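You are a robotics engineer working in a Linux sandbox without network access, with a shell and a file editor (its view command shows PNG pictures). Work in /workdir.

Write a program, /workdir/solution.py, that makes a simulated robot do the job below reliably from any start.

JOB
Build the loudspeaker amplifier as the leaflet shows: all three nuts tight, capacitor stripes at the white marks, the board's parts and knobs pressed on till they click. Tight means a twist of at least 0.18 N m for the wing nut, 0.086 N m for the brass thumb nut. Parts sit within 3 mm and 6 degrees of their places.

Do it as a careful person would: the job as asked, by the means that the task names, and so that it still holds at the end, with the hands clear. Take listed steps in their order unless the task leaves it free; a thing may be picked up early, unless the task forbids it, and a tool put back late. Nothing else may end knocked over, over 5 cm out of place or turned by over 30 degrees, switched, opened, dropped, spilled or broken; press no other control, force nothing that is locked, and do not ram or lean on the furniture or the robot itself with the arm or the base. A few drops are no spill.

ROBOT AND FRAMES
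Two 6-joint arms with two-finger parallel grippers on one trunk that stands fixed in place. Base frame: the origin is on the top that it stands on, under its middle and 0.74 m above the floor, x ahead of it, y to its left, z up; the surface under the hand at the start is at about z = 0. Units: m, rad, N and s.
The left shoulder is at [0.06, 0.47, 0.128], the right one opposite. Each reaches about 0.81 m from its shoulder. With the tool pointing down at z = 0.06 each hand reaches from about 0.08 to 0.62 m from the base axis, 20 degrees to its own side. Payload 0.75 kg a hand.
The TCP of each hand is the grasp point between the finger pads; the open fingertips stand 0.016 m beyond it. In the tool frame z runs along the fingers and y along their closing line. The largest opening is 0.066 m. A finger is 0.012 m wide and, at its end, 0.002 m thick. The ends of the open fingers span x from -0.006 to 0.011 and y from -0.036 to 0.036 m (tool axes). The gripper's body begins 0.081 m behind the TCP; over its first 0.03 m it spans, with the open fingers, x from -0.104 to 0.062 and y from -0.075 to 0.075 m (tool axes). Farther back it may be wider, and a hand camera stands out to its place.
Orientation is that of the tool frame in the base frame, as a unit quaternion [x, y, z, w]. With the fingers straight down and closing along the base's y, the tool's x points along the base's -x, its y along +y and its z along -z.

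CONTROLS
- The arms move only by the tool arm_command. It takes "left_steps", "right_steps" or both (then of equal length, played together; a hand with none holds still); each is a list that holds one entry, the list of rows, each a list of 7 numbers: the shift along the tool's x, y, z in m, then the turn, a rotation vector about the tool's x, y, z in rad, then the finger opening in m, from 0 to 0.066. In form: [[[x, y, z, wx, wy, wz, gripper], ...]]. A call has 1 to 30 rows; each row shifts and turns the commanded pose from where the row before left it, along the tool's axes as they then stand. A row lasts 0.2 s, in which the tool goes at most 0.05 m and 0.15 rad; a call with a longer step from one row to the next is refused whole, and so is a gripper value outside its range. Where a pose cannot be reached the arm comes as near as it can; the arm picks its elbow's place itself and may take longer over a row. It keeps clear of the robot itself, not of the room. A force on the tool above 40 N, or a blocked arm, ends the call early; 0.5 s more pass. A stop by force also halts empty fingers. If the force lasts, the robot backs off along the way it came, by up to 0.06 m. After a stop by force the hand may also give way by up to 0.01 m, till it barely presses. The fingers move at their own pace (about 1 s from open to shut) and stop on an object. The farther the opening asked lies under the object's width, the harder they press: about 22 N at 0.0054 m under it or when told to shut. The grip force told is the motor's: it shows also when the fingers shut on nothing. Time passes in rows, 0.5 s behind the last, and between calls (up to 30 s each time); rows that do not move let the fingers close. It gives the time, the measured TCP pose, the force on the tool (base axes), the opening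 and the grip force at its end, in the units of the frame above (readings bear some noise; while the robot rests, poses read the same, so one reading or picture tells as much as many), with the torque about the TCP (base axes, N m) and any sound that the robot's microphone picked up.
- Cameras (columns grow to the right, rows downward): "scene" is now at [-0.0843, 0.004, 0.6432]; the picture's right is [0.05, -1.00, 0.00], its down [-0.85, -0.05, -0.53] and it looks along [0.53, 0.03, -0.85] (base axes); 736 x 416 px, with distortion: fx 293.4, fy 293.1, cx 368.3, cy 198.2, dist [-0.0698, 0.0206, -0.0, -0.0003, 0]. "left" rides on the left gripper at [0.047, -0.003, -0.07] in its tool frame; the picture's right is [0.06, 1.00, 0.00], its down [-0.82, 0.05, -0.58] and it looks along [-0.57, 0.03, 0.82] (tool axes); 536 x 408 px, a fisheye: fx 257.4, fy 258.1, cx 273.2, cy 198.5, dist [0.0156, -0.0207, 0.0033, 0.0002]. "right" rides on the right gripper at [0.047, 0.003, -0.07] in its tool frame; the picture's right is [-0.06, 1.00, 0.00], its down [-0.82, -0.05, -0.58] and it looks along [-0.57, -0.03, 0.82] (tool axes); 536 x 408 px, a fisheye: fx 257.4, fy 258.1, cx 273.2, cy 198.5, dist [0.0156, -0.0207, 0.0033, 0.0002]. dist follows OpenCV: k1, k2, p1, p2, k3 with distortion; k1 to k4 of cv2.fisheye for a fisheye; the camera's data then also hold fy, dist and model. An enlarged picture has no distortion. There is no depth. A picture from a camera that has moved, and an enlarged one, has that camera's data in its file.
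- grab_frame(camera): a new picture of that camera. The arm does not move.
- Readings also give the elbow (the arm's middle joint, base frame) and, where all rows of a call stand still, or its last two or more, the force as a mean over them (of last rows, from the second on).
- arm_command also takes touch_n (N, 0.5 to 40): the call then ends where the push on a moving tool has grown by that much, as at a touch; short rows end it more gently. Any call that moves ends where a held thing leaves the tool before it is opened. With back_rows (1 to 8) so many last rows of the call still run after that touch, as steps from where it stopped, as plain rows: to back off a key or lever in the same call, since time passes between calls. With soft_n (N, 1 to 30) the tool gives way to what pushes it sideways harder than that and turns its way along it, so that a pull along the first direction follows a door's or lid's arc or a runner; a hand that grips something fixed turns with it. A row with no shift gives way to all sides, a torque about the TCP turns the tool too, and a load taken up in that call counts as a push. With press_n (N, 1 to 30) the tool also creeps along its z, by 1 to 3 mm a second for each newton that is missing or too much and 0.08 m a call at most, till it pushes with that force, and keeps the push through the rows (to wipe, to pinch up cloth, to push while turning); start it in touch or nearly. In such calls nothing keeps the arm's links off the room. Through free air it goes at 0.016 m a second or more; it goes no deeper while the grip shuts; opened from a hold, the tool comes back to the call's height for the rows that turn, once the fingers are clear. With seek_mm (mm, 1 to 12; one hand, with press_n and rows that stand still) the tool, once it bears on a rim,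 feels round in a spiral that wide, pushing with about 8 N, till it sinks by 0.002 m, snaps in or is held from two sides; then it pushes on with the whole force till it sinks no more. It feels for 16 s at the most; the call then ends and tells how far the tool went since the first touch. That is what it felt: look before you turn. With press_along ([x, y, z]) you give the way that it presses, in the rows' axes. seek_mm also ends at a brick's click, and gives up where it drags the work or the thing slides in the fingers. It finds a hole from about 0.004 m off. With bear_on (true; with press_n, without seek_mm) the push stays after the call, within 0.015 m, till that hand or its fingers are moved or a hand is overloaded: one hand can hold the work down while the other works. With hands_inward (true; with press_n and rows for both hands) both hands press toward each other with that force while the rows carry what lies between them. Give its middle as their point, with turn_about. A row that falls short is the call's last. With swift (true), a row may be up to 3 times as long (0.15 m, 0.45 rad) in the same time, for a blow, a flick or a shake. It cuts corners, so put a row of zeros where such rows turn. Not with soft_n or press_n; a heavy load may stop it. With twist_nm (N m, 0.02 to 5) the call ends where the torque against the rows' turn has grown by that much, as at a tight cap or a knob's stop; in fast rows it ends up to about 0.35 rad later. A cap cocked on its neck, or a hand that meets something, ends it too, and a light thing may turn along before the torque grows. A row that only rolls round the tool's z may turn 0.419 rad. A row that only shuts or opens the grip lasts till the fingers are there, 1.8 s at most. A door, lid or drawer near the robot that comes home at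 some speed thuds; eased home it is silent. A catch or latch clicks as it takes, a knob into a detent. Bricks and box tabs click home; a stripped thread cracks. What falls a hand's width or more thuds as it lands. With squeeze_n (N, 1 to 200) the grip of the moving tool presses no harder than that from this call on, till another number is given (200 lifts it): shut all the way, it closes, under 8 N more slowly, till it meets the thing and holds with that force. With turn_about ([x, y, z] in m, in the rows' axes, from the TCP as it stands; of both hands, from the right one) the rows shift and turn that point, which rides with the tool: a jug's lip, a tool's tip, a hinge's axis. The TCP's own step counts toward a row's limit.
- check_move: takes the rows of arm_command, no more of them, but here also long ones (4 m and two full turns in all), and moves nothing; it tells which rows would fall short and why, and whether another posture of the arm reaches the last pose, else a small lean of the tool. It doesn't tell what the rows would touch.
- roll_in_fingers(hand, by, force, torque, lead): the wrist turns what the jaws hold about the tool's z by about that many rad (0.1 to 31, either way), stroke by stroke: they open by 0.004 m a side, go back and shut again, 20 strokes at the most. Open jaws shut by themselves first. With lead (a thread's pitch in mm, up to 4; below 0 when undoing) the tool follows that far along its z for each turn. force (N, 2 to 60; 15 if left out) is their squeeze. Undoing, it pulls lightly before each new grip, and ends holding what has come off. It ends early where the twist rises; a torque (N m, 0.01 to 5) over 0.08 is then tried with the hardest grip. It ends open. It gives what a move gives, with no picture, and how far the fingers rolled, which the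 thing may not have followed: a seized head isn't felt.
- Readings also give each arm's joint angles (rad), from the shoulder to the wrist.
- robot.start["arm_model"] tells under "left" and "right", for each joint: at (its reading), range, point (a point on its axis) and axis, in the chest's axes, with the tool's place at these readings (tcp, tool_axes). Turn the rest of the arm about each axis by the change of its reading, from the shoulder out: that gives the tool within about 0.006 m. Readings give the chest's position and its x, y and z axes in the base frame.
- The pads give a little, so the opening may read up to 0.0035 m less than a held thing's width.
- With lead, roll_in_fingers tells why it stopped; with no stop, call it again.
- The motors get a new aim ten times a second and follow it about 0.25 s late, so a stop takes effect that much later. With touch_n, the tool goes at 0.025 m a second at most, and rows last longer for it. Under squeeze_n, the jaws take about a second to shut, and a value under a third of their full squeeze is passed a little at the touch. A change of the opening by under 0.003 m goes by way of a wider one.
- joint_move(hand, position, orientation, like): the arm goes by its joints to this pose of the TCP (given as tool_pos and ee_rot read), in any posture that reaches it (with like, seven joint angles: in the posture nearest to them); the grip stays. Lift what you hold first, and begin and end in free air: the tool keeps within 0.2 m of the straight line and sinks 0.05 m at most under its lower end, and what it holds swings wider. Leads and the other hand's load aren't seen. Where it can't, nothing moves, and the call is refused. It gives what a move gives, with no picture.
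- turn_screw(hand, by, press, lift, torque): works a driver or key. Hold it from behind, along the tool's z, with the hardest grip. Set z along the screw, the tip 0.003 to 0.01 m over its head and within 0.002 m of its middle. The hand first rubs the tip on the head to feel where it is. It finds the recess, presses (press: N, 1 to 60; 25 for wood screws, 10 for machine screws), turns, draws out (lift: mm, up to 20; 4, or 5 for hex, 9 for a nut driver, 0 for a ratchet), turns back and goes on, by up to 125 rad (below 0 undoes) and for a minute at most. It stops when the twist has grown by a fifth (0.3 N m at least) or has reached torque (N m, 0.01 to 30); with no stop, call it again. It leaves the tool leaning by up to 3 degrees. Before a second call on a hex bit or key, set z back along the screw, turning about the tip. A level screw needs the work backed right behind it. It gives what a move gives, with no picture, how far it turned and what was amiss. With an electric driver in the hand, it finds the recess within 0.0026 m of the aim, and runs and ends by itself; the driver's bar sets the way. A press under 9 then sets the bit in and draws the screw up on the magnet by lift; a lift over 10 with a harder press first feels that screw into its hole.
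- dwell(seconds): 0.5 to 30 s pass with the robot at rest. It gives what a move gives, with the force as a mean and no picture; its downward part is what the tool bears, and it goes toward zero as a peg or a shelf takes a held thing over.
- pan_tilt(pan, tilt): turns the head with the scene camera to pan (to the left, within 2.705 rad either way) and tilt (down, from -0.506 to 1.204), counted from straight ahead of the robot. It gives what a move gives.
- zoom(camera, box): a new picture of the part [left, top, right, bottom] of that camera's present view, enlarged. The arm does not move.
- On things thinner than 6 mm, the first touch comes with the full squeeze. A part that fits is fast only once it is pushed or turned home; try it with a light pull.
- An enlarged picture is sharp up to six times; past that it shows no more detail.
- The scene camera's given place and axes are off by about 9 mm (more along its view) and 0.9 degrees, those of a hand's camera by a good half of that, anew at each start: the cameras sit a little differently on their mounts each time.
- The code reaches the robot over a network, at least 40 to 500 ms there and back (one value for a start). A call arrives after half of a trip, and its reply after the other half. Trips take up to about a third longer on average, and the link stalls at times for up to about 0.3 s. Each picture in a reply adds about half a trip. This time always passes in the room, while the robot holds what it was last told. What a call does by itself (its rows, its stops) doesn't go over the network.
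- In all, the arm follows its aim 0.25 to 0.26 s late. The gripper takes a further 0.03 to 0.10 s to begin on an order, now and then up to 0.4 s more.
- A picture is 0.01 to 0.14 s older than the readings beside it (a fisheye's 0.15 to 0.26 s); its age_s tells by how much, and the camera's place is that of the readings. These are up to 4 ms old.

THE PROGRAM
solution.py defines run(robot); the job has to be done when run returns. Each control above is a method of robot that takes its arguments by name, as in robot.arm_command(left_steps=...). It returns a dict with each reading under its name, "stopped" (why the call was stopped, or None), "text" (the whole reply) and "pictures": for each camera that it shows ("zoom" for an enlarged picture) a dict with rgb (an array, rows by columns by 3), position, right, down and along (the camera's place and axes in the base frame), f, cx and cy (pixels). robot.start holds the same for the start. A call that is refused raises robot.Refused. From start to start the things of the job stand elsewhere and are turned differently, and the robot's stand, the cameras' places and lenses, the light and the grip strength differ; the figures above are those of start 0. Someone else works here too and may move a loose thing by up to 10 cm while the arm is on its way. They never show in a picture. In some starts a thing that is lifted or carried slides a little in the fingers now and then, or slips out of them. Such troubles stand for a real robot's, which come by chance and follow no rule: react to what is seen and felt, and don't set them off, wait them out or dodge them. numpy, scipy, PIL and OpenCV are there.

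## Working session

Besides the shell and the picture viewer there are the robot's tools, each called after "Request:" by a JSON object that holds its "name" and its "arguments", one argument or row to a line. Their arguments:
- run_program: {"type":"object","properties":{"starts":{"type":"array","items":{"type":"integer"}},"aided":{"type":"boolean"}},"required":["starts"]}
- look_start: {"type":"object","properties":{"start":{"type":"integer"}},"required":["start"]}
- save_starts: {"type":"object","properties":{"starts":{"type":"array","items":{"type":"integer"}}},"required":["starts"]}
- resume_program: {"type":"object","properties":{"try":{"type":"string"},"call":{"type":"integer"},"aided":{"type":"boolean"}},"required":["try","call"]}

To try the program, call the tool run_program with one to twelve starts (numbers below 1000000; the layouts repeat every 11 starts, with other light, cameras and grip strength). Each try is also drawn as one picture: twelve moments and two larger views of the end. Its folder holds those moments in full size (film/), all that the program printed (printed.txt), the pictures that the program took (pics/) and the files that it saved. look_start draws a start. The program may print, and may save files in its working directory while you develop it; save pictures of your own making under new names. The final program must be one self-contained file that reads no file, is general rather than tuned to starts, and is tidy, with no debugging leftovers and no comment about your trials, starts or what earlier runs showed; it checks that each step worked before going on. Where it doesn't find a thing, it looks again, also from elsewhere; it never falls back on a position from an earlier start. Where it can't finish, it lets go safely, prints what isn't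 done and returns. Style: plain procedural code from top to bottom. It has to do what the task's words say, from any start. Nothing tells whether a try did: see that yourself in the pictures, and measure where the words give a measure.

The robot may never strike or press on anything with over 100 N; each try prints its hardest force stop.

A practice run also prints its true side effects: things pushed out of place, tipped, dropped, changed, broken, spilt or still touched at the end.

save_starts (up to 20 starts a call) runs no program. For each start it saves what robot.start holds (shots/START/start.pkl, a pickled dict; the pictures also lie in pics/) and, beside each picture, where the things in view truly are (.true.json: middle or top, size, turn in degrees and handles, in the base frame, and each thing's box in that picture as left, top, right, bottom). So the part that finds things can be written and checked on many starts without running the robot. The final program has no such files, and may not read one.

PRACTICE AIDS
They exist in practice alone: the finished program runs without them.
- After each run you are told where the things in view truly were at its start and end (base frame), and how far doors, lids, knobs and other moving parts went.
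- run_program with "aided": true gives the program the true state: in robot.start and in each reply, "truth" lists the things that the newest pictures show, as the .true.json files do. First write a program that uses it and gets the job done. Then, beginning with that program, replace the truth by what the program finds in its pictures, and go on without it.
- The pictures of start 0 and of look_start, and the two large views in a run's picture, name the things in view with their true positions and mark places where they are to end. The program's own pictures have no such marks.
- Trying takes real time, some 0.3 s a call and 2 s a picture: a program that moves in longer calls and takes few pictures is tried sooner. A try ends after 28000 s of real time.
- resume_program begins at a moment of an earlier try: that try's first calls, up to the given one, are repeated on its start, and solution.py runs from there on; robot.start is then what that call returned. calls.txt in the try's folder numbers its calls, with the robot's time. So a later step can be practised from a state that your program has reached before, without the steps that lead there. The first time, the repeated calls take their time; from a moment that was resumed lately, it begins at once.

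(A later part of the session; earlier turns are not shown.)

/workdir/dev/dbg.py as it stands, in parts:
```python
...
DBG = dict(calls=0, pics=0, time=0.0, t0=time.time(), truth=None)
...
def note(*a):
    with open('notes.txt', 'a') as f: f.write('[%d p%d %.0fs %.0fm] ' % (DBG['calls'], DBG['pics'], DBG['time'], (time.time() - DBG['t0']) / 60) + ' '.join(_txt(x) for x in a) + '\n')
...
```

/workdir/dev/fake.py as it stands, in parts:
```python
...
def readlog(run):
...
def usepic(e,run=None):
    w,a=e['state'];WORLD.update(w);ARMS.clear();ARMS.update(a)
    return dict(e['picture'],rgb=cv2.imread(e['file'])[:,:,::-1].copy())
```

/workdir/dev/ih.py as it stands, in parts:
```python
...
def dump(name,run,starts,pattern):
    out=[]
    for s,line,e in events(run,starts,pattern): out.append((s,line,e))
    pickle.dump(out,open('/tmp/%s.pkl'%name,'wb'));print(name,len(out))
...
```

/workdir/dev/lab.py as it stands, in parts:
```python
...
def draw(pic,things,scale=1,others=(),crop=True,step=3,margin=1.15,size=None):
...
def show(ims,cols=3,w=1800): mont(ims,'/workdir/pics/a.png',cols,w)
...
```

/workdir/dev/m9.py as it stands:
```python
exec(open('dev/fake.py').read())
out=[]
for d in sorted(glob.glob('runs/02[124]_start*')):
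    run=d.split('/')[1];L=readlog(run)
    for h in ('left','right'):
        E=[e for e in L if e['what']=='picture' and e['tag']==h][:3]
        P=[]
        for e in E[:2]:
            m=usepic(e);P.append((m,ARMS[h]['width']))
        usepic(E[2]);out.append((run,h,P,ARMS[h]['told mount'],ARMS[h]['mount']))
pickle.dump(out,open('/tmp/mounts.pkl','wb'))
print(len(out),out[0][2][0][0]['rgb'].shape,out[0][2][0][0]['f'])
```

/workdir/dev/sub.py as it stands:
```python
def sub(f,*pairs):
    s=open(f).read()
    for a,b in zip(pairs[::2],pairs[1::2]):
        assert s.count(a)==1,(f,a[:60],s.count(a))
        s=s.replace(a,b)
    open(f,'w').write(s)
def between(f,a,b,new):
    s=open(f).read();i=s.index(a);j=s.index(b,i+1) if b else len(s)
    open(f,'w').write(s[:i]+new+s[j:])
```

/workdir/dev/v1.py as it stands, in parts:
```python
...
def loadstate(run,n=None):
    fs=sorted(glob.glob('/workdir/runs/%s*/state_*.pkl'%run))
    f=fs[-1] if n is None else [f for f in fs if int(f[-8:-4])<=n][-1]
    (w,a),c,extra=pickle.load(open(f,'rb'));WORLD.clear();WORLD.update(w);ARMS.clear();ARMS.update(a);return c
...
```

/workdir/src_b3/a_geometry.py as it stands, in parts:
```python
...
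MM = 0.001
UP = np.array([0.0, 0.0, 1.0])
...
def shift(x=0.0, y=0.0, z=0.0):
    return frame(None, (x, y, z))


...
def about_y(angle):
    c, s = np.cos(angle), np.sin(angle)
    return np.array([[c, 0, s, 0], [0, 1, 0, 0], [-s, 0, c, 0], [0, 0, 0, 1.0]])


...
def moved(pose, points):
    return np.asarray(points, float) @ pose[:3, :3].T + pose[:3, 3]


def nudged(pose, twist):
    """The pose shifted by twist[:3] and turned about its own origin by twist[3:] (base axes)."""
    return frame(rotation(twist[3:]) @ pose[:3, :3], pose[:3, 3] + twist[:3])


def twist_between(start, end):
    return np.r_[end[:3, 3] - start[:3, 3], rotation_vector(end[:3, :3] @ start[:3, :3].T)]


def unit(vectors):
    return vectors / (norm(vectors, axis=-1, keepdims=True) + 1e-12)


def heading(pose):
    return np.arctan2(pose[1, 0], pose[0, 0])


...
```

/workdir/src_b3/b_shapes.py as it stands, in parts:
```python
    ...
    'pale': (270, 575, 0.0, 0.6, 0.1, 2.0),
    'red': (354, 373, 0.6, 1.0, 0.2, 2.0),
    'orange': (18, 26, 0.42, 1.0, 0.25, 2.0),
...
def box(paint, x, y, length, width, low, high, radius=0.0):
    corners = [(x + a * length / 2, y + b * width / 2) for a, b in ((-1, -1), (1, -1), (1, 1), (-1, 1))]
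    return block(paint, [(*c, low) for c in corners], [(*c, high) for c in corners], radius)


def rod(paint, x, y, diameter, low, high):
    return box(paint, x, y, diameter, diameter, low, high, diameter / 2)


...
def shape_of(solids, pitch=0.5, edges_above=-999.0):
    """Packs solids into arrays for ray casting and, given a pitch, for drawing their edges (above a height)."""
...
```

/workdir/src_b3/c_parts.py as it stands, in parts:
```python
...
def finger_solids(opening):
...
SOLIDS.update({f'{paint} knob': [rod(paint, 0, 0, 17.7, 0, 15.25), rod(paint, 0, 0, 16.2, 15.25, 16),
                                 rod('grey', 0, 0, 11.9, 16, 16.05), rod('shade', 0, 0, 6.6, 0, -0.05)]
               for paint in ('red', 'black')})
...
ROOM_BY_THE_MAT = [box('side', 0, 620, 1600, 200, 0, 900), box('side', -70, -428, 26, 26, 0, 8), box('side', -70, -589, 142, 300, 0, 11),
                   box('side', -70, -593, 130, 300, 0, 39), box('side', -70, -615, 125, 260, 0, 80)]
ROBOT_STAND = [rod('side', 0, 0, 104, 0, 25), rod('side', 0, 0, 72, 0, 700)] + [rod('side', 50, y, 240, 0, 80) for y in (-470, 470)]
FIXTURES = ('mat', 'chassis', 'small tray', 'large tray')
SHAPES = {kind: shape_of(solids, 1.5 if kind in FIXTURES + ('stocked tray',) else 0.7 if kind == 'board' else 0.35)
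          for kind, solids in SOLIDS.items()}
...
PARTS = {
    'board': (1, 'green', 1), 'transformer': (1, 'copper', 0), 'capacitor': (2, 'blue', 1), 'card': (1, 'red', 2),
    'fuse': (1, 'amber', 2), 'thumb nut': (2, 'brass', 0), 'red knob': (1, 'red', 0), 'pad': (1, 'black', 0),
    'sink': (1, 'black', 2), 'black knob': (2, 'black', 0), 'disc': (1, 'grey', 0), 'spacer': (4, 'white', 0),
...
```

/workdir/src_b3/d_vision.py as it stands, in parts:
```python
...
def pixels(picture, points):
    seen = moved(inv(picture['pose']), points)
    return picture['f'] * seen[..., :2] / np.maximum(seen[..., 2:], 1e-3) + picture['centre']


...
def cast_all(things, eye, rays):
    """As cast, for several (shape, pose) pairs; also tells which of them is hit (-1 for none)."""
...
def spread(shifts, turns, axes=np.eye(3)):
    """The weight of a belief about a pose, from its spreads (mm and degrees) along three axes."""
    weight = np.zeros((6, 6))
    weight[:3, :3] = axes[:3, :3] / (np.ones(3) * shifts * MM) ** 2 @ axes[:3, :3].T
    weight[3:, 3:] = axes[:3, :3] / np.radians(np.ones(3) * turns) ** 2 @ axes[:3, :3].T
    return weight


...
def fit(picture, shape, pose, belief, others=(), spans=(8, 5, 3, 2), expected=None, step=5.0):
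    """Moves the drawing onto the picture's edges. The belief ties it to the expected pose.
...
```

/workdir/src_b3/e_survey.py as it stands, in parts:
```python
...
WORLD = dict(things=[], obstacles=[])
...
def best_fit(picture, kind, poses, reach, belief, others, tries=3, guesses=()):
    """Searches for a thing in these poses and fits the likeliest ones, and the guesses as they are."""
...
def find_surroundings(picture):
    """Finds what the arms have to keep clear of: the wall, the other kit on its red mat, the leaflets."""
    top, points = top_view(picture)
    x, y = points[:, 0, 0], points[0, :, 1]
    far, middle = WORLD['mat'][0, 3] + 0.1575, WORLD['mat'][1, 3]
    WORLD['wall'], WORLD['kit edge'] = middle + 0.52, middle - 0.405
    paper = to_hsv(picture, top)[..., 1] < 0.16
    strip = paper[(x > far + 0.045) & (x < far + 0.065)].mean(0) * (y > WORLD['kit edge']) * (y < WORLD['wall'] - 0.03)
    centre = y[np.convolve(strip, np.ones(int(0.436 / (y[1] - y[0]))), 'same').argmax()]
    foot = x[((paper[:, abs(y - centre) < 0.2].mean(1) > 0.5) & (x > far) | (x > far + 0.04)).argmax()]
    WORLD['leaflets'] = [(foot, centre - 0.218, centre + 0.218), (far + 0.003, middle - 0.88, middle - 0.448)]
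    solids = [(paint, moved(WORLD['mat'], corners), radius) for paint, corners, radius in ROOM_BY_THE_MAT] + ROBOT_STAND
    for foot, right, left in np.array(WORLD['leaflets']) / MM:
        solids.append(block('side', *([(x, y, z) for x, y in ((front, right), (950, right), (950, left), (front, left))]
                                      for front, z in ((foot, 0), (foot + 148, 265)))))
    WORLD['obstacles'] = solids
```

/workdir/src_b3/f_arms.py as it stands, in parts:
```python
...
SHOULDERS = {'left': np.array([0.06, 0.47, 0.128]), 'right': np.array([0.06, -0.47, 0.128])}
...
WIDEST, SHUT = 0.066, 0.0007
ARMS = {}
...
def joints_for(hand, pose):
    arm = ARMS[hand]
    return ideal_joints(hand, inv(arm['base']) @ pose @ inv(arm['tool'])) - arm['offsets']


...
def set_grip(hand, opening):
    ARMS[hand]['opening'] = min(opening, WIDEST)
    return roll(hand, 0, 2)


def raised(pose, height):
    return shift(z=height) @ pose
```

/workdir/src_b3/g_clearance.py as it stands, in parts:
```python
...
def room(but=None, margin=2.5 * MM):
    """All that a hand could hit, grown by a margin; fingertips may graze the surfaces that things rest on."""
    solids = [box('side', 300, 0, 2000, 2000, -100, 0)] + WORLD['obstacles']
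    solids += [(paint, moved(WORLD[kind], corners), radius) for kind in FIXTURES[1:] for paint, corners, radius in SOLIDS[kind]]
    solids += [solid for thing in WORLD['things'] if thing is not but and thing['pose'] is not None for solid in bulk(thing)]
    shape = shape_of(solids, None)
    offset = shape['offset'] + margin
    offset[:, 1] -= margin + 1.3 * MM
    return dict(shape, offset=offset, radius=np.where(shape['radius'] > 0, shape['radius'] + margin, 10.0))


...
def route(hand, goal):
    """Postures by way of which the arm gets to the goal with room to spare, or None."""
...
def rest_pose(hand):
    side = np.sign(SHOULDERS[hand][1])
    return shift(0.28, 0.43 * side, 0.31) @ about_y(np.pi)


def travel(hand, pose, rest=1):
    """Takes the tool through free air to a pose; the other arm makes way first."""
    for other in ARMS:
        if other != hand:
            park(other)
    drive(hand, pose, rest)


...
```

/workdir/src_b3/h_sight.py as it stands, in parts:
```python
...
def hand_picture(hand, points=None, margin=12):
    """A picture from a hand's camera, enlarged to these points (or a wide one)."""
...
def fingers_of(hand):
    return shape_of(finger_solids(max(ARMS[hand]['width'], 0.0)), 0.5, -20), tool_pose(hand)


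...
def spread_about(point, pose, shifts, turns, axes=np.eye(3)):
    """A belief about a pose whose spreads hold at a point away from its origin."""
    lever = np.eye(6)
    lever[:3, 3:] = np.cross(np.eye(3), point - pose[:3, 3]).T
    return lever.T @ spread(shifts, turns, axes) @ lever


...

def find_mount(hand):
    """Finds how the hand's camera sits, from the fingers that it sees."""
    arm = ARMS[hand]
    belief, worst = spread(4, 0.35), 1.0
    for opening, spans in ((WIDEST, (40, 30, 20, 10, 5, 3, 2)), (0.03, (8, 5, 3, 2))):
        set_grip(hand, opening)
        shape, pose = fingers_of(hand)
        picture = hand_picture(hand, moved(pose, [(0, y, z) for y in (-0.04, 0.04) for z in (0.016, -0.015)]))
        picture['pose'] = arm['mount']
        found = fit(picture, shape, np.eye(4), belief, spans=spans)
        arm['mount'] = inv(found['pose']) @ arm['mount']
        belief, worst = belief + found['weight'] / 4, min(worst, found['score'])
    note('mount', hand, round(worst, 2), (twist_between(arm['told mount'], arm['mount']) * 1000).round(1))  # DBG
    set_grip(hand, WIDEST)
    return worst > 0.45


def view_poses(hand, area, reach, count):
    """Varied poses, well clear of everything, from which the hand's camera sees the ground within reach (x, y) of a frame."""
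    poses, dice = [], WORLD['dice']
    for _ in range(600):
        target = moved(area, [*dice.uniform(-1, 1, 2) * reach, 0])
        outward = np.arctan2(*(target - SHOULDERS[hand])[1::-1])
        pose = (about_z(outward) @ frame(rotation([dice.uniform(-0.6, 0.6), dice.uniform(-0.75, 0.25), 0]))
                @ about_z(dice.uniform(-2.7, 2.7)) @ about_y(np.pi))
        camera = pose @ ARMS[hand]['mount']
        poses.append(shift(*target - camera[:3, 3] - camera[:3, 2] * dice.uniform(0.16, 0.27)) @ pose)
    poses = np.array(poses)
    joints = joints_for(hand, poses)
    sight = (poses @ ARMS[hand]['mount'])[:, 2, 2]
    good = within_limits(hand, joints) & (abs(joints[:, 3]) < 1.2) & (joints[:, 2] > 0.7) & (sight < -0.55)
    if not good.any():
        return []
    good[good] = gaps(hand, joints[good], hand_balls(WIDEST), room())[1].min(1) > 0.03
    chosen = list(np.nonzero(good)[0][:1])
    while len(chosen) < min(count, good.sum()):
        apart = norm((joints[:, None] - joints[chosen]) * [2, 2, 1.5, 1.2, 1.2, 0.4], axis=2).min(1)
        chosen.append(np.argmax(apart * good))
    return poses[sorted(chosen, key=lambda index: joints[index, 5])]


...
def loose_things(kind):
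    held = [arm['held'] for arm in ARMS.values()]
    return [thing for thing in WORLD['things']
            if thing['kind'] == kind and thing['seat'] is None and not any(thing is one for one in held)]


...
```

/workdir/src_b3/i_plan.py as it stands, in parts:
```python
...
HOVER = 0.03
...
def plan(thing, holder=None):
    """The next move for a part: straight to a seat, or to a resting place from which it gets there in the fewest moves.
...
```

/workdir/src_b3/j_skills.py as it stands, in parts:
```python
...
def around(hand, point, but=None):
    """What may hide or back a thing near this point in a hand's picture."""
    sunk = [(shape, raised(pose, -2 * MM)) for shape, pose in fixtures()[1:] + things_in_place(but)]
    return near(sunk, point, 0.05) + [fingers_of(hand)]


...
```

View /workdir/pics/a.png

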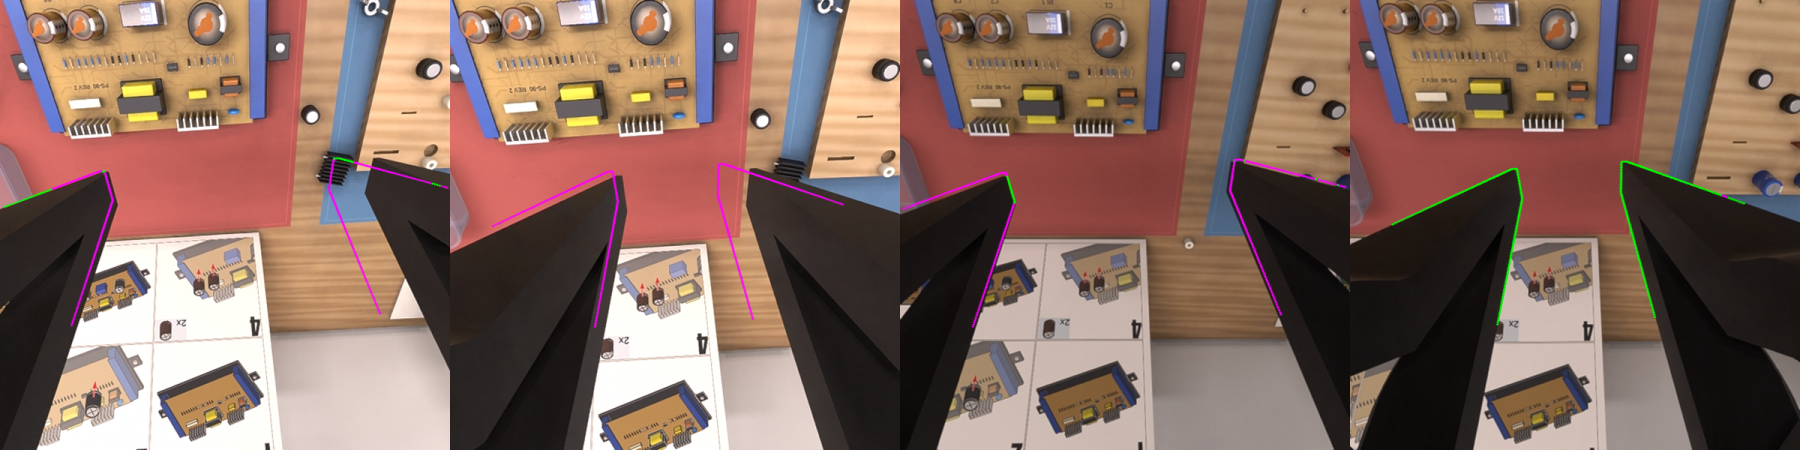

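```bash
cd /workdir; sed -i 's/^        P=\[\]/        if len(E)<3: continue\n        P=[]/' dev/m9.py; python3 dev/m9.py; cat > dev/m10.py <<'EOF'
exec(open('dev/fake.py').read())
D=pickle.load(open('/tmp/mounts.pkl','rb'))
t0=time.time();rows=[]
for run,h,P,told,old in D:
    mount=told;belief=spread(4,0.35);worst=1;sc=[]
    for (pic,w),spans,reach in zip(P,((30,20,10,5,3,2),(8,5,3,2)),(0.007,0)):
        shape=shape_of(finger_solids(max(w,0)),0.5,-20);pic=dict(pic,pose=mount)
        starts=[np.zeros(3)]+[s*reach*a for a in np.eye(3) for s in (-1,1) if reach]
        fs=[fit(pic,shape,shift(*s),belief,spans=spans,expected=np.eye(4)) for s in starts]
        found=max(fs,key=lambda f:f['score']);sc.append([round(f['score'],2) for f in fs])
        mount=inv(found['pose'])@mount;belief=belief+found['weight']/4;worst=min(worst,found['score'])
    d=twist_between(old,mount)*1000
    if worst<0.72 or norm(d[:3])>0.4 or sum(s>max(sc[0])-0.05 for s in sc[0])<5: print(run,h,round(worst,2),sc,d.round(1),(twist_between(told,mount)*1000).round(1))
print((time.time()-t0)/len(D))
EOF
python3 dev/m10.py
```

```text
66 (536, 536, 3) 388.2
021_start111 right 0.91 [[0.98, 0.98, 0.0, 0.52, 0.47, 0.98, 0.98], [0.91]] [-0.  0. -0.  0.  0.  0.] [ 7.2  0.5 -5.9 -8.7  5.9  6.9]
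021_start115 right 0.8 [[0.47, 0.46, 0.96, 0.13, 0.96, 0.96, 0.47], [0.8]] [-0. -0.  0.  0.  0.  0.] [-3.  -5.7  4.7 -7.7  3.9  7.1]
021_start119 right 0.89 [[0.68, 0.97, 0.42, 0.97, 0.14, 0.68, 0.97], [0.89]] [-0.  0. -0.  0.  0.  0.] [ 4.9  6.9 -4.8  7.8 -0.1 -1.5]
021_start120 left 0.88 [[0.93, 0.29, 0.93, 0.61, 0.54, 0.93, 0.93], [0.88]] [-0. -0. -0.  0.  0.  0.] [-7.2 -0.9  6.4  5.3  7.9 -1.2]
022_start121 left 0.83 [[0.83, 0.16, 0.59, 0.83, 0.34, 0.83, 0.44], [0.98]] [0. 0. 0. 0. 0. 0.] [-3.3  6.6 -2.8 -4.2  8.   2.8]
022_start122 left 0.89 [[0.89, 0.1, 0.89, 0.89, 0.18, 0.28, 0.6], [0.95]] [-0.  0.  0.  0.  0.  0.] [-7.   4.  -0.3 -7.   2.7 -2.7]
022_start126 left 0.7 [[0.88, 0.88, 0.88, 0.62, 0.88, 0.88, 0.88], [0.7]] [-0. -0.  0.  0.  0.  0.] [ 3.3 -2.5 -6.7 -2.9  5.7 -4.9]
022_start127 left 0.7 [[0.87, 0.87, 0.87, 0.58, 0.87, 0.87, 0.87], [0.7]] [ 0.  0. -0.  0.  0.  0.] [-3.3  0.8  7.9 -3.4 -0.3  3.1]
022_start130 left 0.72 [[0.76, 0.44, 0.82, 0.17, 0.82, 0.82, 0.82], [0.72]] [-0.  0. -0.  0.  0.  0.] [-0.9 -2.6 -5.1  2.7  3.   0. ]
024_start135 left 0.87 [[0.95, 0.08, 0.95, 0.68, 0.44, 0.95, 0.95], [0.87]] [0. 0. 0. 0. 0. 0.] [-8.2  1.6  7.7  3.3  2.8 10.9]
024_start136 right 0.89 [[0.97, 0.97, 0.11, 0.56, 0.44, 0.97, 0.11], [0.89]] [-0.  0.  0.  0.  0.  0.] [ 8.2  2.9 -2.7 -2.5  7.3  3.7]
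024_start137 right 0.95 [[0.35, 0.31, 0.96, 0.06, 0.96, 0.35, 0.24], [0.95]] [-3.8 -1.3  6.7 13.6  5.5  3.7] [-5.4 -4.6 10.2 10.8  8.7  2.6]
024_start138 left 0.69 [[0.83, 0.0, 0.62, 0.38, 0.83, 0.83, 0.83], [0.69]] [ 0. -0.  0.  0.  0.  0.] [-1.1 -4.9 -6.4 -3.7  4.  -0.3]
024_start139 right 0.59 [[0.96, 0.65, 0.23, 0.96, 0.13, 0.96, 0.96], [0.59]] [-0.  0.  0.  0.  0.  0.] [0.4 6.7 5.4 2.1 2.4 2.6]
024_start141 left 0.86 [[0.94, 0.07, 0.94, 0.0, 0.5, 0.94, 0.56], [0.86]] [ 0. -0. -0.  0.  0.  0.] [-9.   0.2 12.1 -8.1 -2.2 -3.7]
024_start142 right 0.78 [[0.52, 0.97, 0.16, 0.7, 0.45, 0.66, 0.97], [0.78]] [ 0.  0. -0.  0.  0.  0.] [ 10.5   2.7 -12.   -2.2   7.   -1.9]
024_start143 left 0.93 [[0.93, 0.08, 0.93, 0.52, 0.41, 0.93, 0.93], [0.95]] [-0. -0. -0.  0.  0.  0.] [ -7.5   1.2  13.4 -10.7   6.5   4.8]
024_start143 right 0.96 [[0.96, 0.48, 0.7, 0.55, 0.96, 0.96, 0.96], [0.98]] [ 0.  0. -0.  0.  0.  0.] [  0.7  -4.3 -12.5  -6.3  -1.8   0.8]
024_start145 left 0.97 [[0.81, 0.86, 0.81, 0.97, 0.85, 0.81, 0.81], [0.97]] [-0.  0. -0.  0.  0.  0.] [-3.6  1.2 -0.5  5.2 10.7 -2.1]
024_start154 left 0.95 [[0.62, 0.1, 0.62, 0.31, 0.95, 0.95, 0.6], [0.96]] [0. 0. 0. 0. 0. 0.] [-4.4 -6.6  5.   4.4  9.  -5.9]
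0.24831430117289224
```

```bash
cd /workdir; grep -E "no plan|TROUBLE|GIVE UP|CHECKPOINT advance sink" runs/024_start154/notes.txt | head -12; ls runs/024_start154/fits | grep scene | tail -3; cat > /tmp/v.py <<'EOF'
exec(open('dev/fake.py').read())
L=readlog('024_start154')
e=[e for e in L if e['what']=='scene'][-1]
w,a=e['state'];WORLD.update(w);ARMS.update(a)
pic=dict(e['picture'],rgb=cv2.imread('runs/024_start154/fits/%04d_scene.jpg'%e['n'])[:,:,::-1].copy())
ims=[]
for h,y in (('right',-470),('left',470)):
    B=ARMS[h]['base'];print(h,moved(B,SHOULDERS[h])-SHOULDERS[h])
    sh=shape_of([rod('side',50,y,234,0,10),rod('black',60,y,150,0,80)],3)
    ims.append(draw(pic,[(sh,B)],size=800,margin=1.4))
show(ims,2,1600)
EOF
python3 /tmp/v.py
```

```text
[144 p55 258s 9m] TROUBLE disc stopped in row 8 (left hand): the held thing left the tool; the commanded pose is now the measured one
[983 p197 1847s 74m] CHECKPOINT advance sink
[983 p197 1847s 74m] no plan sink [ 0.15 -0.35  0.01] [0 0] [90 46] 16
[983 p197 1847s 74m] TROUBLE sink no hand gets at the sink
[1007 p217 1857s 75m] CHECKPOINT advance sink
[1007 p217 1857s 75m] no plan sink [ 0.15 -0.35  0.01] [0 0] [90 46] 16
[1007 p217 1857s 75m] TROUBLE sink no hand gets at the sink
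[1027 p237 1857s 76m] CHECKPOINT advance sink
[1033 p239 1906s 77m] CHECKPOINT advance sink
[1033 p239 1906s 77m] no plan sink [ 0.12 -0.34  0.01] [0 0] [90 46] 16
[1033 p239 1906s 77m] TROUBLE sink no hand gets at the sink
[1054 p259 1923s 78m] CHECKPOINT advance sink
1054_scene.jpg
1101_scene.jpg
1141_scene.jpg
right [-0.025 -0.013  0.001]
left [-0.001 -0.013 -0.   ]
```

View /workdir/pics/a.png

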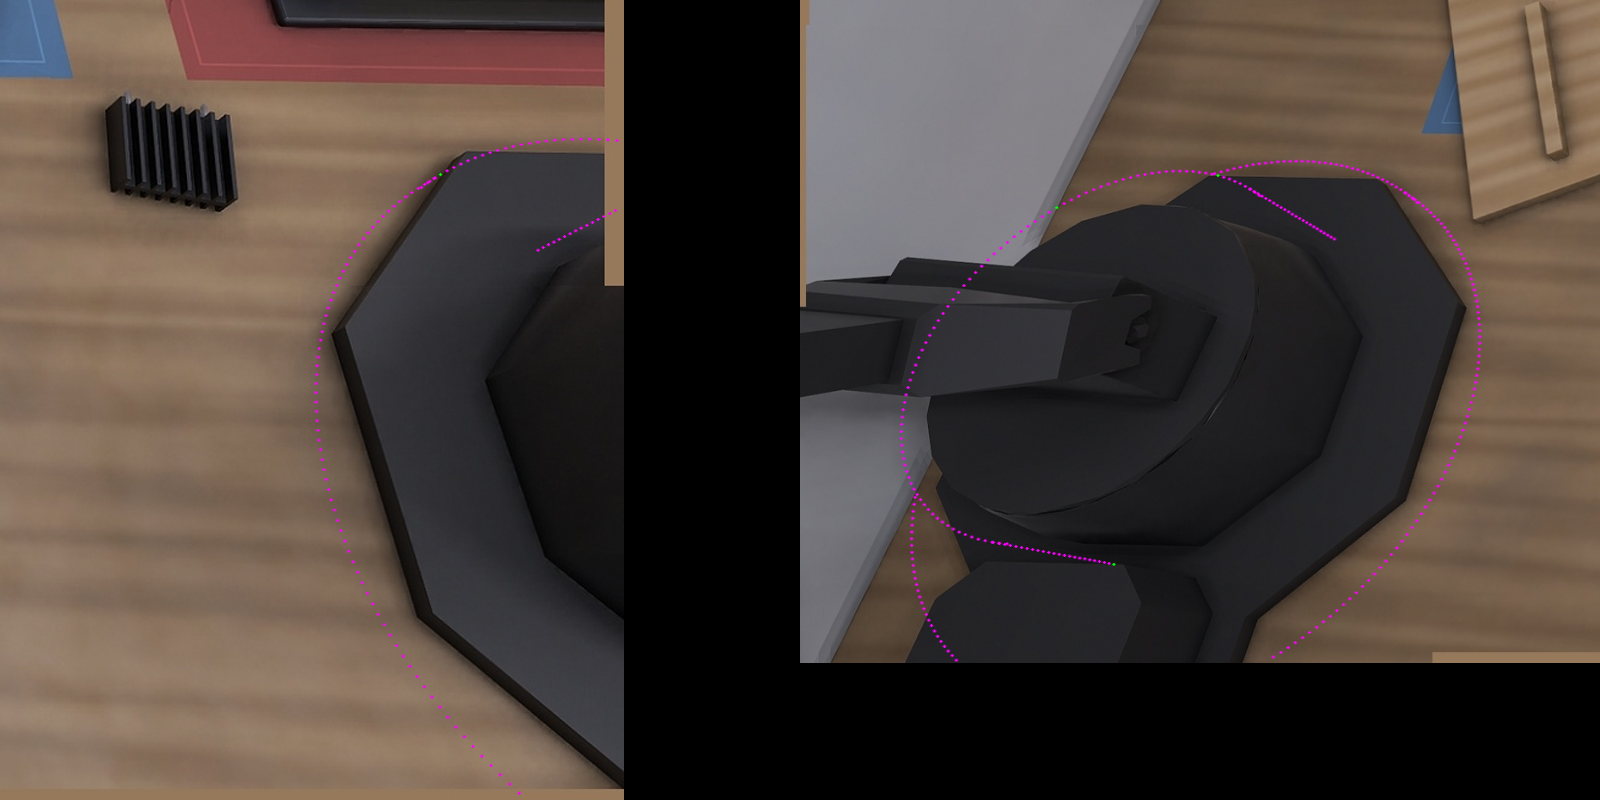

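```bash
cd /workdir; cat > /tmp/e.py <<'EOF'
exec(open('dev/sub.py').read())
sub('src/c_parts.py',
"ROBOT_STAND = [rod('side', 0, 0, 104, 0, 25), rod('side', 0, 0, 72, 0, 700)] + [rod('side', 50, y, 240, 0, 80) for y in (-470, 470)]\n",
"""ROBOT_STANDS = {hand: [rod('side', 0, 0, 100, 0, 25), rod('side', 0, 0, 68, 0, 700), rod('side', 50, y, 234, 0, 10),
                       rod('side', 60, y, 156, 0, 85), box('side', -50, y, 120, 110, 0, 65)] for hand, y in (('left', 470), ('right', -470))}
""",
"rod('grey', 0, 0, 11.9, 16, 16.05), rod('shade', 0, 0, 6.6, 0, -0.05)]","rod('white end', 0, 0, 11.9, 16, 16.05), rod('shade', 0, 0, 6.6, 0, -0.05)]")
sub('src/b_shapes.py',"'red': (354, 373, 0.6,","'red': (354, 373, 0.45,")
sub('src/e_survey.py',"in ROOM_BY_THE_MAT] + ROBOT_STAND","in ROOM_BY_THE_MAT]")
sub('src/g_clearance.py',
"    solids += [(paint, moved(WORLD[kind], corners), radius) for kind in FIXTURES[1:]",
"    solids += [(paint, moved(arm['base'], corners), radius) for hand, arm in ARMS.items() for paint, corners, radius in ROBOT_STANDS[hand]]\n    solids += [(paint, moved(WORLD[kind], corners), radius) for kind in FIXTURES[1:]")
between('src/h_sight.py',"def find_mount(hand):","def view_poses(",'''def find_mount(hand):
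    """Finds how the hand's camera sits, from the fingers that it sees; if they don't stand out, over another background."""
    arm = ARMS[hand]
    for x, y in ((0, 0), (0.06, -0.08), (-0.04, -0.16), (0.1, -0.24)):
        travel(hand, shift(x, y * np.sign(SHOULDERS[hand][1])) @ rest_pose(hand), 0)
        arm['mount'], belief, worst = arm['told mount'], spread(4, 0.35), 1.0
        for opening, spans, offsets in ((WIDEST, (30, 20, 10, 5, 3, 2), np.array(list(np.ndindex(3, 3, 3))) - 1), (0.03, (8, 5, 3, 2), [0 * UP])):
            set_grip(hand, opening)
            shape, pose = fingers_of(hand)
            picture = hand_picture(hand, moved(pose, [(0, side, z) for side in (-0.04, 0.04) for z in (0.016, -0.015)]))
            picture['pose'] = arm['mount']
            found = max((fit(picture, shape, shift(*6 * MM * offset), belief, spans=spans, expected=np.eye(4)) for offset in offsets),
                        key=lambda found: found['score'])
            arm['mount'] = inv(found['pose']) @ arm['mount']
            belief, worst = belief + found['weight'] / 4, min(worst, found['score'])
        note('mount', hand, round(worst, 2), (twist_between(arm['told mount'], arm['mount']) * 1000).round(1))  # DBG
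        set_grip(hand, WIDEST)
        if worst > 0.65 - 2 * abs(y) + 0.1:
            return
    raise RuntimeError(f'the {hand} hand\\'s camera does not find the fingers')


''')
sub('src/h_sight.py',"""    for x, y in ((0, 0), (0.06, -0.08), (-0.04, -0.16), (0.1, -0.24)):""","""    for x, y, enough in ((0, 0, 0.65), (0.06, -0.08, 0.55), (-0.04, -0.16, 0.45), (0.1, -0.24, 0.3)):""",
"if worst > 0.65 - 2 * abs(y) + 0.1:","if worst > enough:")
EOF
python3 /tmp/e.py; cat > /tmp/v.py <<'EOF'
exec(open('dev/v1.py').read())
loadstate('024_start154',983)
WORLD['obstacles']=[s for i,s in enumerate(WORLD['obstacles']) if i not in (5,6,7,8)]
t=loose_things('sink')[0];print(t['pose'][:3])
m=plan(t);print({k:v for k,v in m.items() if k in('hand','cost','width')},NOTES[-1:])
if np.isfinite(m['cost']): print(joints_for(m['hand'],m['start']@m['hold']),(m['start']@m['hold'])[:3], route(m['hand'],joints_for(m['hand'],raised(m['start']@m['hold'],HOVER))) is not None)
EOF
python3 /tmp/v.py
```

```text
[[-0.194 -0.009 -0.981  0.154]
 [-0.981 -0.004  0.194 -0.348]
 [-0.006  1.    -0.008  0.007]]
{'hand': 'right', 'cost': 2.5868849754333496, 'width': np.float64(0.036000000000000004)} []
[ 0.839 -0.283  2.648  0.121  0.83   0.881] [[-0.978  0.194 -0.077  0.141]
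 [ 0.193  0.981  0.021 -0.345]
 [ 0.079  0.006 -0.997  0.018]] True
```

```bash
cd /workdir; cat > /tmp/e.py <<'EOF'
exec(open('dev/sub.py').read())
sub('src/b_shapes.py',"    'red': (354, 373, 0.45, 1.0, 0.2, 2.0),\n","    'red': (354, 373, 0.45, 1.0, 0.2, 2.0),\n    'deep red': (354, 373, 0.6, 1.0, 0.2, 2.0),\n")
sub('src/c_parts.py',"'card': (1, 'red', 2)","'card': (1, 'deep red', 2)","'red knob': (1, 'red', 0)","'red knob': (1, 'deep red', 0)")
EOF
python3 /tmp/e.py; cat dev/w1.py; cat > /tmp/v.py <<'EOF'
exec(open('dev/fake.py').read())
out=[]
for d in sorted(glob.glob('runs/02[124]_start*')):
    run=d.split('/')[1];ns=[int(os.path.basename(f)[:4]) for f in glob.glob(d+'/fits/*look_sink.jpg')]
    if not ns: continue
    L=readlog(run)
    for n in sorted(ns):
        e=[e for e in L if e['what']=='picture' and e['n']==n][0];pic=usepic(e)
        tr=[x for c in L if c['what']=='call' and c['n']<=n for x in (c['reply'].get('truth') or []) if 'sink' in x['name']]
        t=[t for t in WORLD['things'] if t['kind']=='sink'][0];pose=t['pose'];shape=SHAPES['sink']
        if abs(pose[2,2])>0.5: continue
        middle=moved(pose,shape['centre']);oth=around(e['tag'],middle,t)
        poses=[nudged(pose,np.r_[0,0,0,0,0,a]) for a in np.radians([0,-6,6])]
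        f=best_fit(pic,'sink',poses,0.008,spread_about(middle,pose,(6,6,1.2),(3,3,10)),oth,guesses=[pose])
        out.append((run,n,pic,f['pose'],oth,tr[-1] if tr else None))
        print(run,n,round(f['score'],2),'x angle %.0f'%np.degrees(heading(f['pose'])),'zdir',f['pose'][:2,2].round(1),(tr[-1]['yaw'],tr[-1]['tilt']) if tr else None)
pickle.dump(out,open('/tmp/sinks.pkl','wb'))
EOF
python3 /tmp/v.py
```

```text
__name__='x';exec(open('dev/v1.py').read())
for s in (143,154,135,136,137,138,139,140,141,142,144,145):
    loadstate('024_start%d'%s,80)
    L=readlog('024_start%d'%s);T=[e['reply']['truth'] for e in L if e['what']=='call' and e['reply'].get('truth')]
    t=[t for t in WORLD['things'] if t['kind']=='sink'][0];p=t['pose']
    tr=[x for T_ in T[:20] for x in T_ if 'sink' in x['name']][:1]
    print(s,'centre',(moved(p,SHAPES['sink']['centre'])*1000).round(),'x',np.degrees(np.arctan2(p[1,0],p[0,0])).round(),'z',p[:3,2].round(2),[(x['centre'],x['yaw']) for x in tr],[l for l in open('runs/024_start%d/notes.txt'%s) if 'find sink' in l][0][-50:].strip())
021_start110 1218 0.49 x angle -100 zdir [-1.   0.2] (-100.0, 90)
021_start110 1235 0.79 x angle 30 zdir [ 0.5 -0.9] (29.0, 90)
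021_start110 1237 0.68 x angle 30 zdir [ 0.5 -0.9] (29.0, 90)
021_start111 772 0.39 x angle 126 zdir [0.8 0.6] (126.0, 90)
021_start112 1050 0.64 x angle 72 zdir [ 0.9 -0.3] (72.0, 90)
021_start117 820 0.5 x angle -4 zdir [-0.1 -1. ] (-3.0, 90)
021_start117 837 0.7 x angle 46 zdir [ 0.7 -0.7] (46.0, 90)
021_start117 839 0.66 x angle 46 zdir [ 0.7 -0.7] (46.0, 90)
021_start118 811 0.61 x angle -116 zdir [-0.9  0.4] (-116.0, 90)
021_start119 1035 0.68 x angle -159 zdir [-0.4  0.9] (-158.0, 90)
021_start120 977 0.49 x angle -6 zdir [-0.1 -1. ] (-6.0, 90)
021_start120 997 0.57 x angle 1 zdir [ 0. -1.] (1.0, 90)
021_start120 1000 0.67 x angle 1 zdir [ 0. -1.] (1.0, 90)
022_start122 736 0.55 x angle 126 zdir [0.8 0.6] None
022_start123 930 0.6 x angle 71 zdir [ 0.9 -0.3] None
022_start124 702 0.63 x angle 105 zdir [1.  0.3] None
022_start124 705 0.28 x angle -75 zdir [1.  0.3] None
022_start125 822 0.71 x angle 67 zdir [ 0.9 -0.4] None
022_start126 1145 0.44 x angle 167 zdir [0.2 1. ] None
022_start126 1163 0.68 x angle 60 zdir [ 0.9 -0.5] None
022_start126 1166 0.56 x angle 60 zdir [ 0.9 -0.5] None
022_start127 727 0.55 x angle -142 zdir [-0.6  0.8] None
022_start127 744 0.48 x angle 150 zdir [0.5 0.9] None
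022_start127 746 0.55 x angle 150 zdir [0.5 0.9] None
022_start128 922 0.53 x angle -3 zdir [-0.1 -1. ] None
022_start128 939 0.56 x angle -165 zdir [-0.3  1. ] None
022_start128 941 0.7 x angle -165 zdir [-0.3  1. ] None
022_start129 855 0.61 x angle -115 zdir [-0.9  0.4] None
022_start131 1124 0.54 x angle -6 zdir [-0.1 -1. ] None
022_start131 1142 0.74 x angle 45 zdir [ 0.7 -0.7] None
022_start131 1144 0.62 x angle 45 zdir [ 0.7 -0.7] None
024_start135 734 0.62 x angle -76 zdir [-1.  -0.2] (105.0, 90)
024_start135 784 0.53 x angle 60 zdir [ 0.9 -0.5] (-119.0, 90)
024_start135 786 0.57 x angle 60 zdir [ 0.9 -0.5] (-119.0, 90)
024_start135 838 0.56 x angle 75 zdir [ 1.  -0.3] (-104.0, 90)
024_start135 840 0.53 x angle 75 zdir [ 1.  -0.3] (-104.0, 90)
024_start135 894 0.54 x angle 75 zdir [ 1.  -0.3] (-104.0, 90)
024_start135 896 0.56 x angle 75 zdir [ 1.  -0.3] (-104.0, 90)
024_start135 949 0.56 x angle 60 zdir [ 0.9 -0.5] (-119.0, 90)
024_start135 951 0.55 x angle 60 zdir [ 0.9 -0.5] (-119.0, 90)
024_start135 1001 0.56 x angle 75 zdir [ 1.  -0.3] (-104.0, 90)
024_start135 1003 0.56 x angle -105 zdir [ 1.  -0.3] (-104.0, 90)
024_start135 1082 0.46 x angle 166 zdir [0.2 1. ] (166.0, 90)
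024_start135 1086 0.76 x angle -14 zdir [0.2 1. ] (166.0, 90)
024_start136 740 0.67 x angle 66 zdir [ 0.9 -0.4] (68.0, 90)
024_start136 771 0.73 x angle 65 zdir [ 0.9 -0.4] (66.0, 90)
024_start137 1212 0.52 x angle 166 zdir [0.2 1. ] (166.0, 90)
024_start137 1229 0.75 x angle 60 zdir [ 0.9 -0.5] (60.0, 90)
024_start137 1232 0.64 x angle 60 zdir [ 0.9 -0.5] (60.0, 90)
024_start137 1289 0.68 x angle 64 zdir [ 0.9 -0.4] (64.0, 90)
024_start137 1291 0.58 x angle 64 zdir [ 0.9 -0.4] (64.0, 90)
024_start137 1345 0.64 x angle 65 zdir [ 0.9 -0.4] (65.0, 90)
024_start137 1347 0.61 x angle 65 zdir [ 0.9 -0.4] (65.0, 90)
024_start137 1398 0.66 x angle 65 zdir [ 0.9 -0.4] (65.0, 90)
024_start137 1400 0.57 x angle -115 zdir [ 0.9 -0.4] (65.0, 90)
024_start138 829 0.58 x angle -142 zdir [-0.6  0.8] (-141.0, 90)
024_start138 846 0.66 x angle -180 zdir [-0.  1.] (-178.0, 90)
024_start138 848 0.62 x angle -180 zdir [-0.  1.] (-178.0, 90)
024_start139 897 0.6 x angle -3 zdir [-0. -1.] (-3.0, 90)
024_start139 930 0.69 x angle -99 zdir [-1.   0.2] (-99.0, 90)
024_start139 947 0.5 x angle -164 zdir [-0.3  1. ] (-165.0, 90)
024_start139 949 0.64 x angle -164 zdir [-0.3  1. ] (-165.0, 90)
024_start140 964 0.57 x angle -116 zdir [-0.9  0.4] (-116.0, 90)
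024_start140 996 0.58 x angle -116 zdir [-0.9  0.4] (-116.0, 90)
024_start141 729 0.67 x angle -158 zdir [-0.4  0.9] (-158.0, 90)
024_start142 785 0.56 x angle -6 zdir [-0.1 -1. ] (-6.0, 90)
024_start142 802 0.73 x angle 45 zdir [ 0.7 -0.7] (44.0, 90)
024_start142 804 0.6 x angle 45 zdir [ 0.7 -0.7] (44.0, 90)
024_start143 1007 0.65 x angle -100 zdir [-1.   0.2] (-100.0, 90)
024_start143 1024 0.78 x angle -105 zdir [-1.   0.3] (-105.0, 90)
024_start143 1026 0.61 x angle -105 zdir [-1.   0.3] (-105.0, 90)
024_start144 889 0.43 x angle 126 zdir [0.8 0.6] (126.0, 90)
024_start145 825 0.67 x angle 72 zdir [ 1.  -0.3] (72.0, 90)
024_start145 857 0.68 x angle 72 zdir [ 1.  -0.3] (72.0, 90)
024_start154 1076 0.04 x angle 177 zdir [0.1 1. ] (-100.0, 90)
```

```bash
cd /workdir; cat > /tmp/v.py <<'EOF'
exec(open('dev/fake.py').read())
D=pickle.load(open('/tmp/sinks.pkl','rb'))
def pin_contrast(picture, pose, others):
    """How clearly the heat sink's pins stand out where this pose has them, against the next gap between its fins."""
    pins = np.array([(x + dx, dy, z) for x in (-12.7, 12.7) for dx, dy in ((0, 0), (0.6, 0), (-0.6, 0)) for z in (-1.5, -3, -4.5, -5.2)]) * MM
    points = moved(pose, np.vstack([pins, pins * [1 - 4.94 / 12.7, 1, 1]]))
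    eye = picture['pose'][:3, 3]
    colour = cv2.remap(picture['rgb'], pixels(picture, points)[None].astype(np.float32), None, cv2.INTER_LINEAR)[0].astype(float).reshape(2, -1, 3)
    seen = (cast_all([(SHAPES['sink'], pose), *others], eye, unit(points - eye))[0] > norm(points - eye, axis=1) - 4 * MM).reshape(2, -1).all(0)
    contrast = norm(colour[0] - colour[1], axis=1) / (20 + 0.25 * colour.max((0, 2)))
    return (seen * (np.minimum(contrast, 1) - 0.4)).mean(), seen.mean()
shape=SHAPES['sink'];ims=[]
for run,n,pic,pose,oth,tr in D[:-1]:
    flip=pose@shift(z=0.03)@about_y(np.pi)
    if tr and pose[:2,2]@[np.sin(np.radians(tr['yaw'])),-np.cos(np.radians(tr['yaw']))]<0: pose,flip=flip,pose
    b=spread_about(moved(pose,shape['centre']),pose,(6,6,1.2),(3,3,10))
    fs=[fit(pic,shape,p,b,oth,(3,2)) for p in (pose,flip)]
    r=[pin_contrast(pic,f['pose'],oth) for f in fs]
    ds=fs[0]['score']-fs[1]['score']
    if r[0][0]-r[1][0]<0.3 or ds<0.02: print(run[-3:],n,'dscore %.2f'%ds,np.round(r,2).ravel())
    if r[0][0]-r[1][0]<0.2: ims.append(draw(pic,[(shape,fs[0]['pose'])],size=300,step=9))
show(ims[:18],6,1800)
EOF
python3 /tmp/v.py
```

```text
110 1235 dscore 0.09 [ 0.11  0.29 -0.1   1.  ]
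110 1237 dscore 0.08 [ 0.    0.   -0.14  1.  ]
111 772 dscore 0.04 [ 0.   0.  -0.2  1. ]
112 1050 dscore 0.07 [ 0.    0.   -0.18  1.  ]
117 820 dscore 0.06 [ 0.11  0.29 -0.09  1.  ]
117 837 dscore 0.06 [0.1 0.5 0.1 1. ]
117 839 dscore 0.07 [ 0.    0.   -0.15  1.  ]
118 811 dscore 0.05 [ 0.    0.   -0.25  1.  ]
119 1035 dscore 0.09 [ 0.    0.   -0.21  1.  ]
120 1000 dscore 0.08 [ 0.    0.   -0.18  1.  ]
122 736 dscore 0.07 [ 0.    0.   -0.24  1.  ]
123 930 dscore 0.07 [ 0.    0.   -0.24  1.  ]
124 702 dscore -0.00 [0.6 1.  0.  0. ]
124 705 dscore 0.03 [ 0.    0.   -0.21  1.  ]
125 822 dscore 0.09 [ 0.    0.   -0.15  1.  ]
126 1166 dscore 0.06 [ 0.    0.   -0.18  1.  ]
127 727 dscore 0.05 [ 0.    0.   -0.22  1.  ]
127 744 dscore 0.06 [ 0.    0.   -0.27  1.  ]
127 746 dscore 0.05 [ 0.    0.   -0.23  1.  ]
128 922 dscore 0.05 [ 0.08  0.25 -0.14  1.  ]
128 939 dscore 0.03 [ 0.07  0.25 -0.04  1.  ]
128 941 dscore 0.08 [ 0.    0.   -0.14  1.  ]
129 855 dscore 0.07 [ 0.    0.   -0.19  1.  ]
131 1142 dscore 0.07 [0.05 0.25 0.11 1.  ]
131 1144 dscore 0.07 [ 0.   0.  -0.1  1. ]
135 734 dscore -0.01 [0.6 1.  0.  0. ]
135 784 dscore -0.02 [0.6 1.  0.  0. ]
135 786 dscore -0.03 [0.6 1.  0.  0. ]
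135 838 dscore -0.01 [0.6 1.  0.  0. ]
135 840 dscore -0.03 [0.6 1.  0.  0. ]
135 894 dscore -0.01 [0.6 1.  0.  0. ]
135 896 dscore -0.01 [0.6 1.  0.  0. ]
135 949 dscore -0.01 [0.6 1.  0.  0. ]
135 951 dscore -0.02 [0.6 1.  0.  0. ]
135 1001 dscore -0.02 [0.6 1.  0.  0. ]
135 1003 dscore -0.03 [0.6 1.  0.  0. ]
135 1082 dscore 0.04 [0.34 1.   0.09 0.54]
135 1086 dscore 0.09 [ 0.   0.  -0.1  1. ]
136 740 dscore 0.06 [ 0.    0.   -0.23  1.  ]
136 771 dscore 0.07 [ 0.    0.   -0.21  1.  ]
137 1232 dscore 0.06 [ 0.    0.   -0.13  1.  ]
137 1289 dscore 0.08 [ 0.    0.   -0.08  1.  ]
137 1291 dscore 0.05 [ 0.   0.  -0.1  1. ]
137 1345 dscore 0.06 [ 0.    0.   -0.05  1.  ]
137 1347 dscore 0.05 [ 0.    0.   -0.13  1.  ]
137 1398 dscore 0.07 [ 0.    0.   -0.06  1.  ]
137 1400 dscore 0.07 [ 0.    0.   -0.15  1.  ]
138 829 dscore 0.06 [ 0.01  0.04 -0.1   1.  ]
138 846 dscore 0.06 [ 0.02  0.08 -0.13  1.  ]
138 848 dscore 0.08 [ 0.    0.   -0.22  1.  ]
139 897 dscore 0.07 [ 0.11  0.5  -0.1   1.  ]
139 947 dscore 0.03 [ 0.14  0.5  -0.05  1.  ]
139 949 dscore 0.07 [ 0.    0.   -0.21  1.  ]
140 964 dscore 0.05 [ 0.    0.   -0.26  1.  ]
140 996 dscore 0.06 [ 0.    0.   -0.23  1.  ]
141 729 dscore 0.07 [ 0.    0.   -0.23  1.  ]
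142 802 dscore 0.06 [0.07 0.25 0.05 1.  ]
142 804 dscore 0.04 [ 0.    0.   -0.16  1.  ]
143 1026 dscore 0.05 [ 0.    0.   -0.24  1.  ]
144 889 dscore 0.07 [ 0.    0.   -0.23  1.  ]
145 825 dscore 0.08 [ 0.    0.   -0.14  1.  ]
145 857 dscore 0.09 [ 0.    0.   -0.14  1.  ]
```

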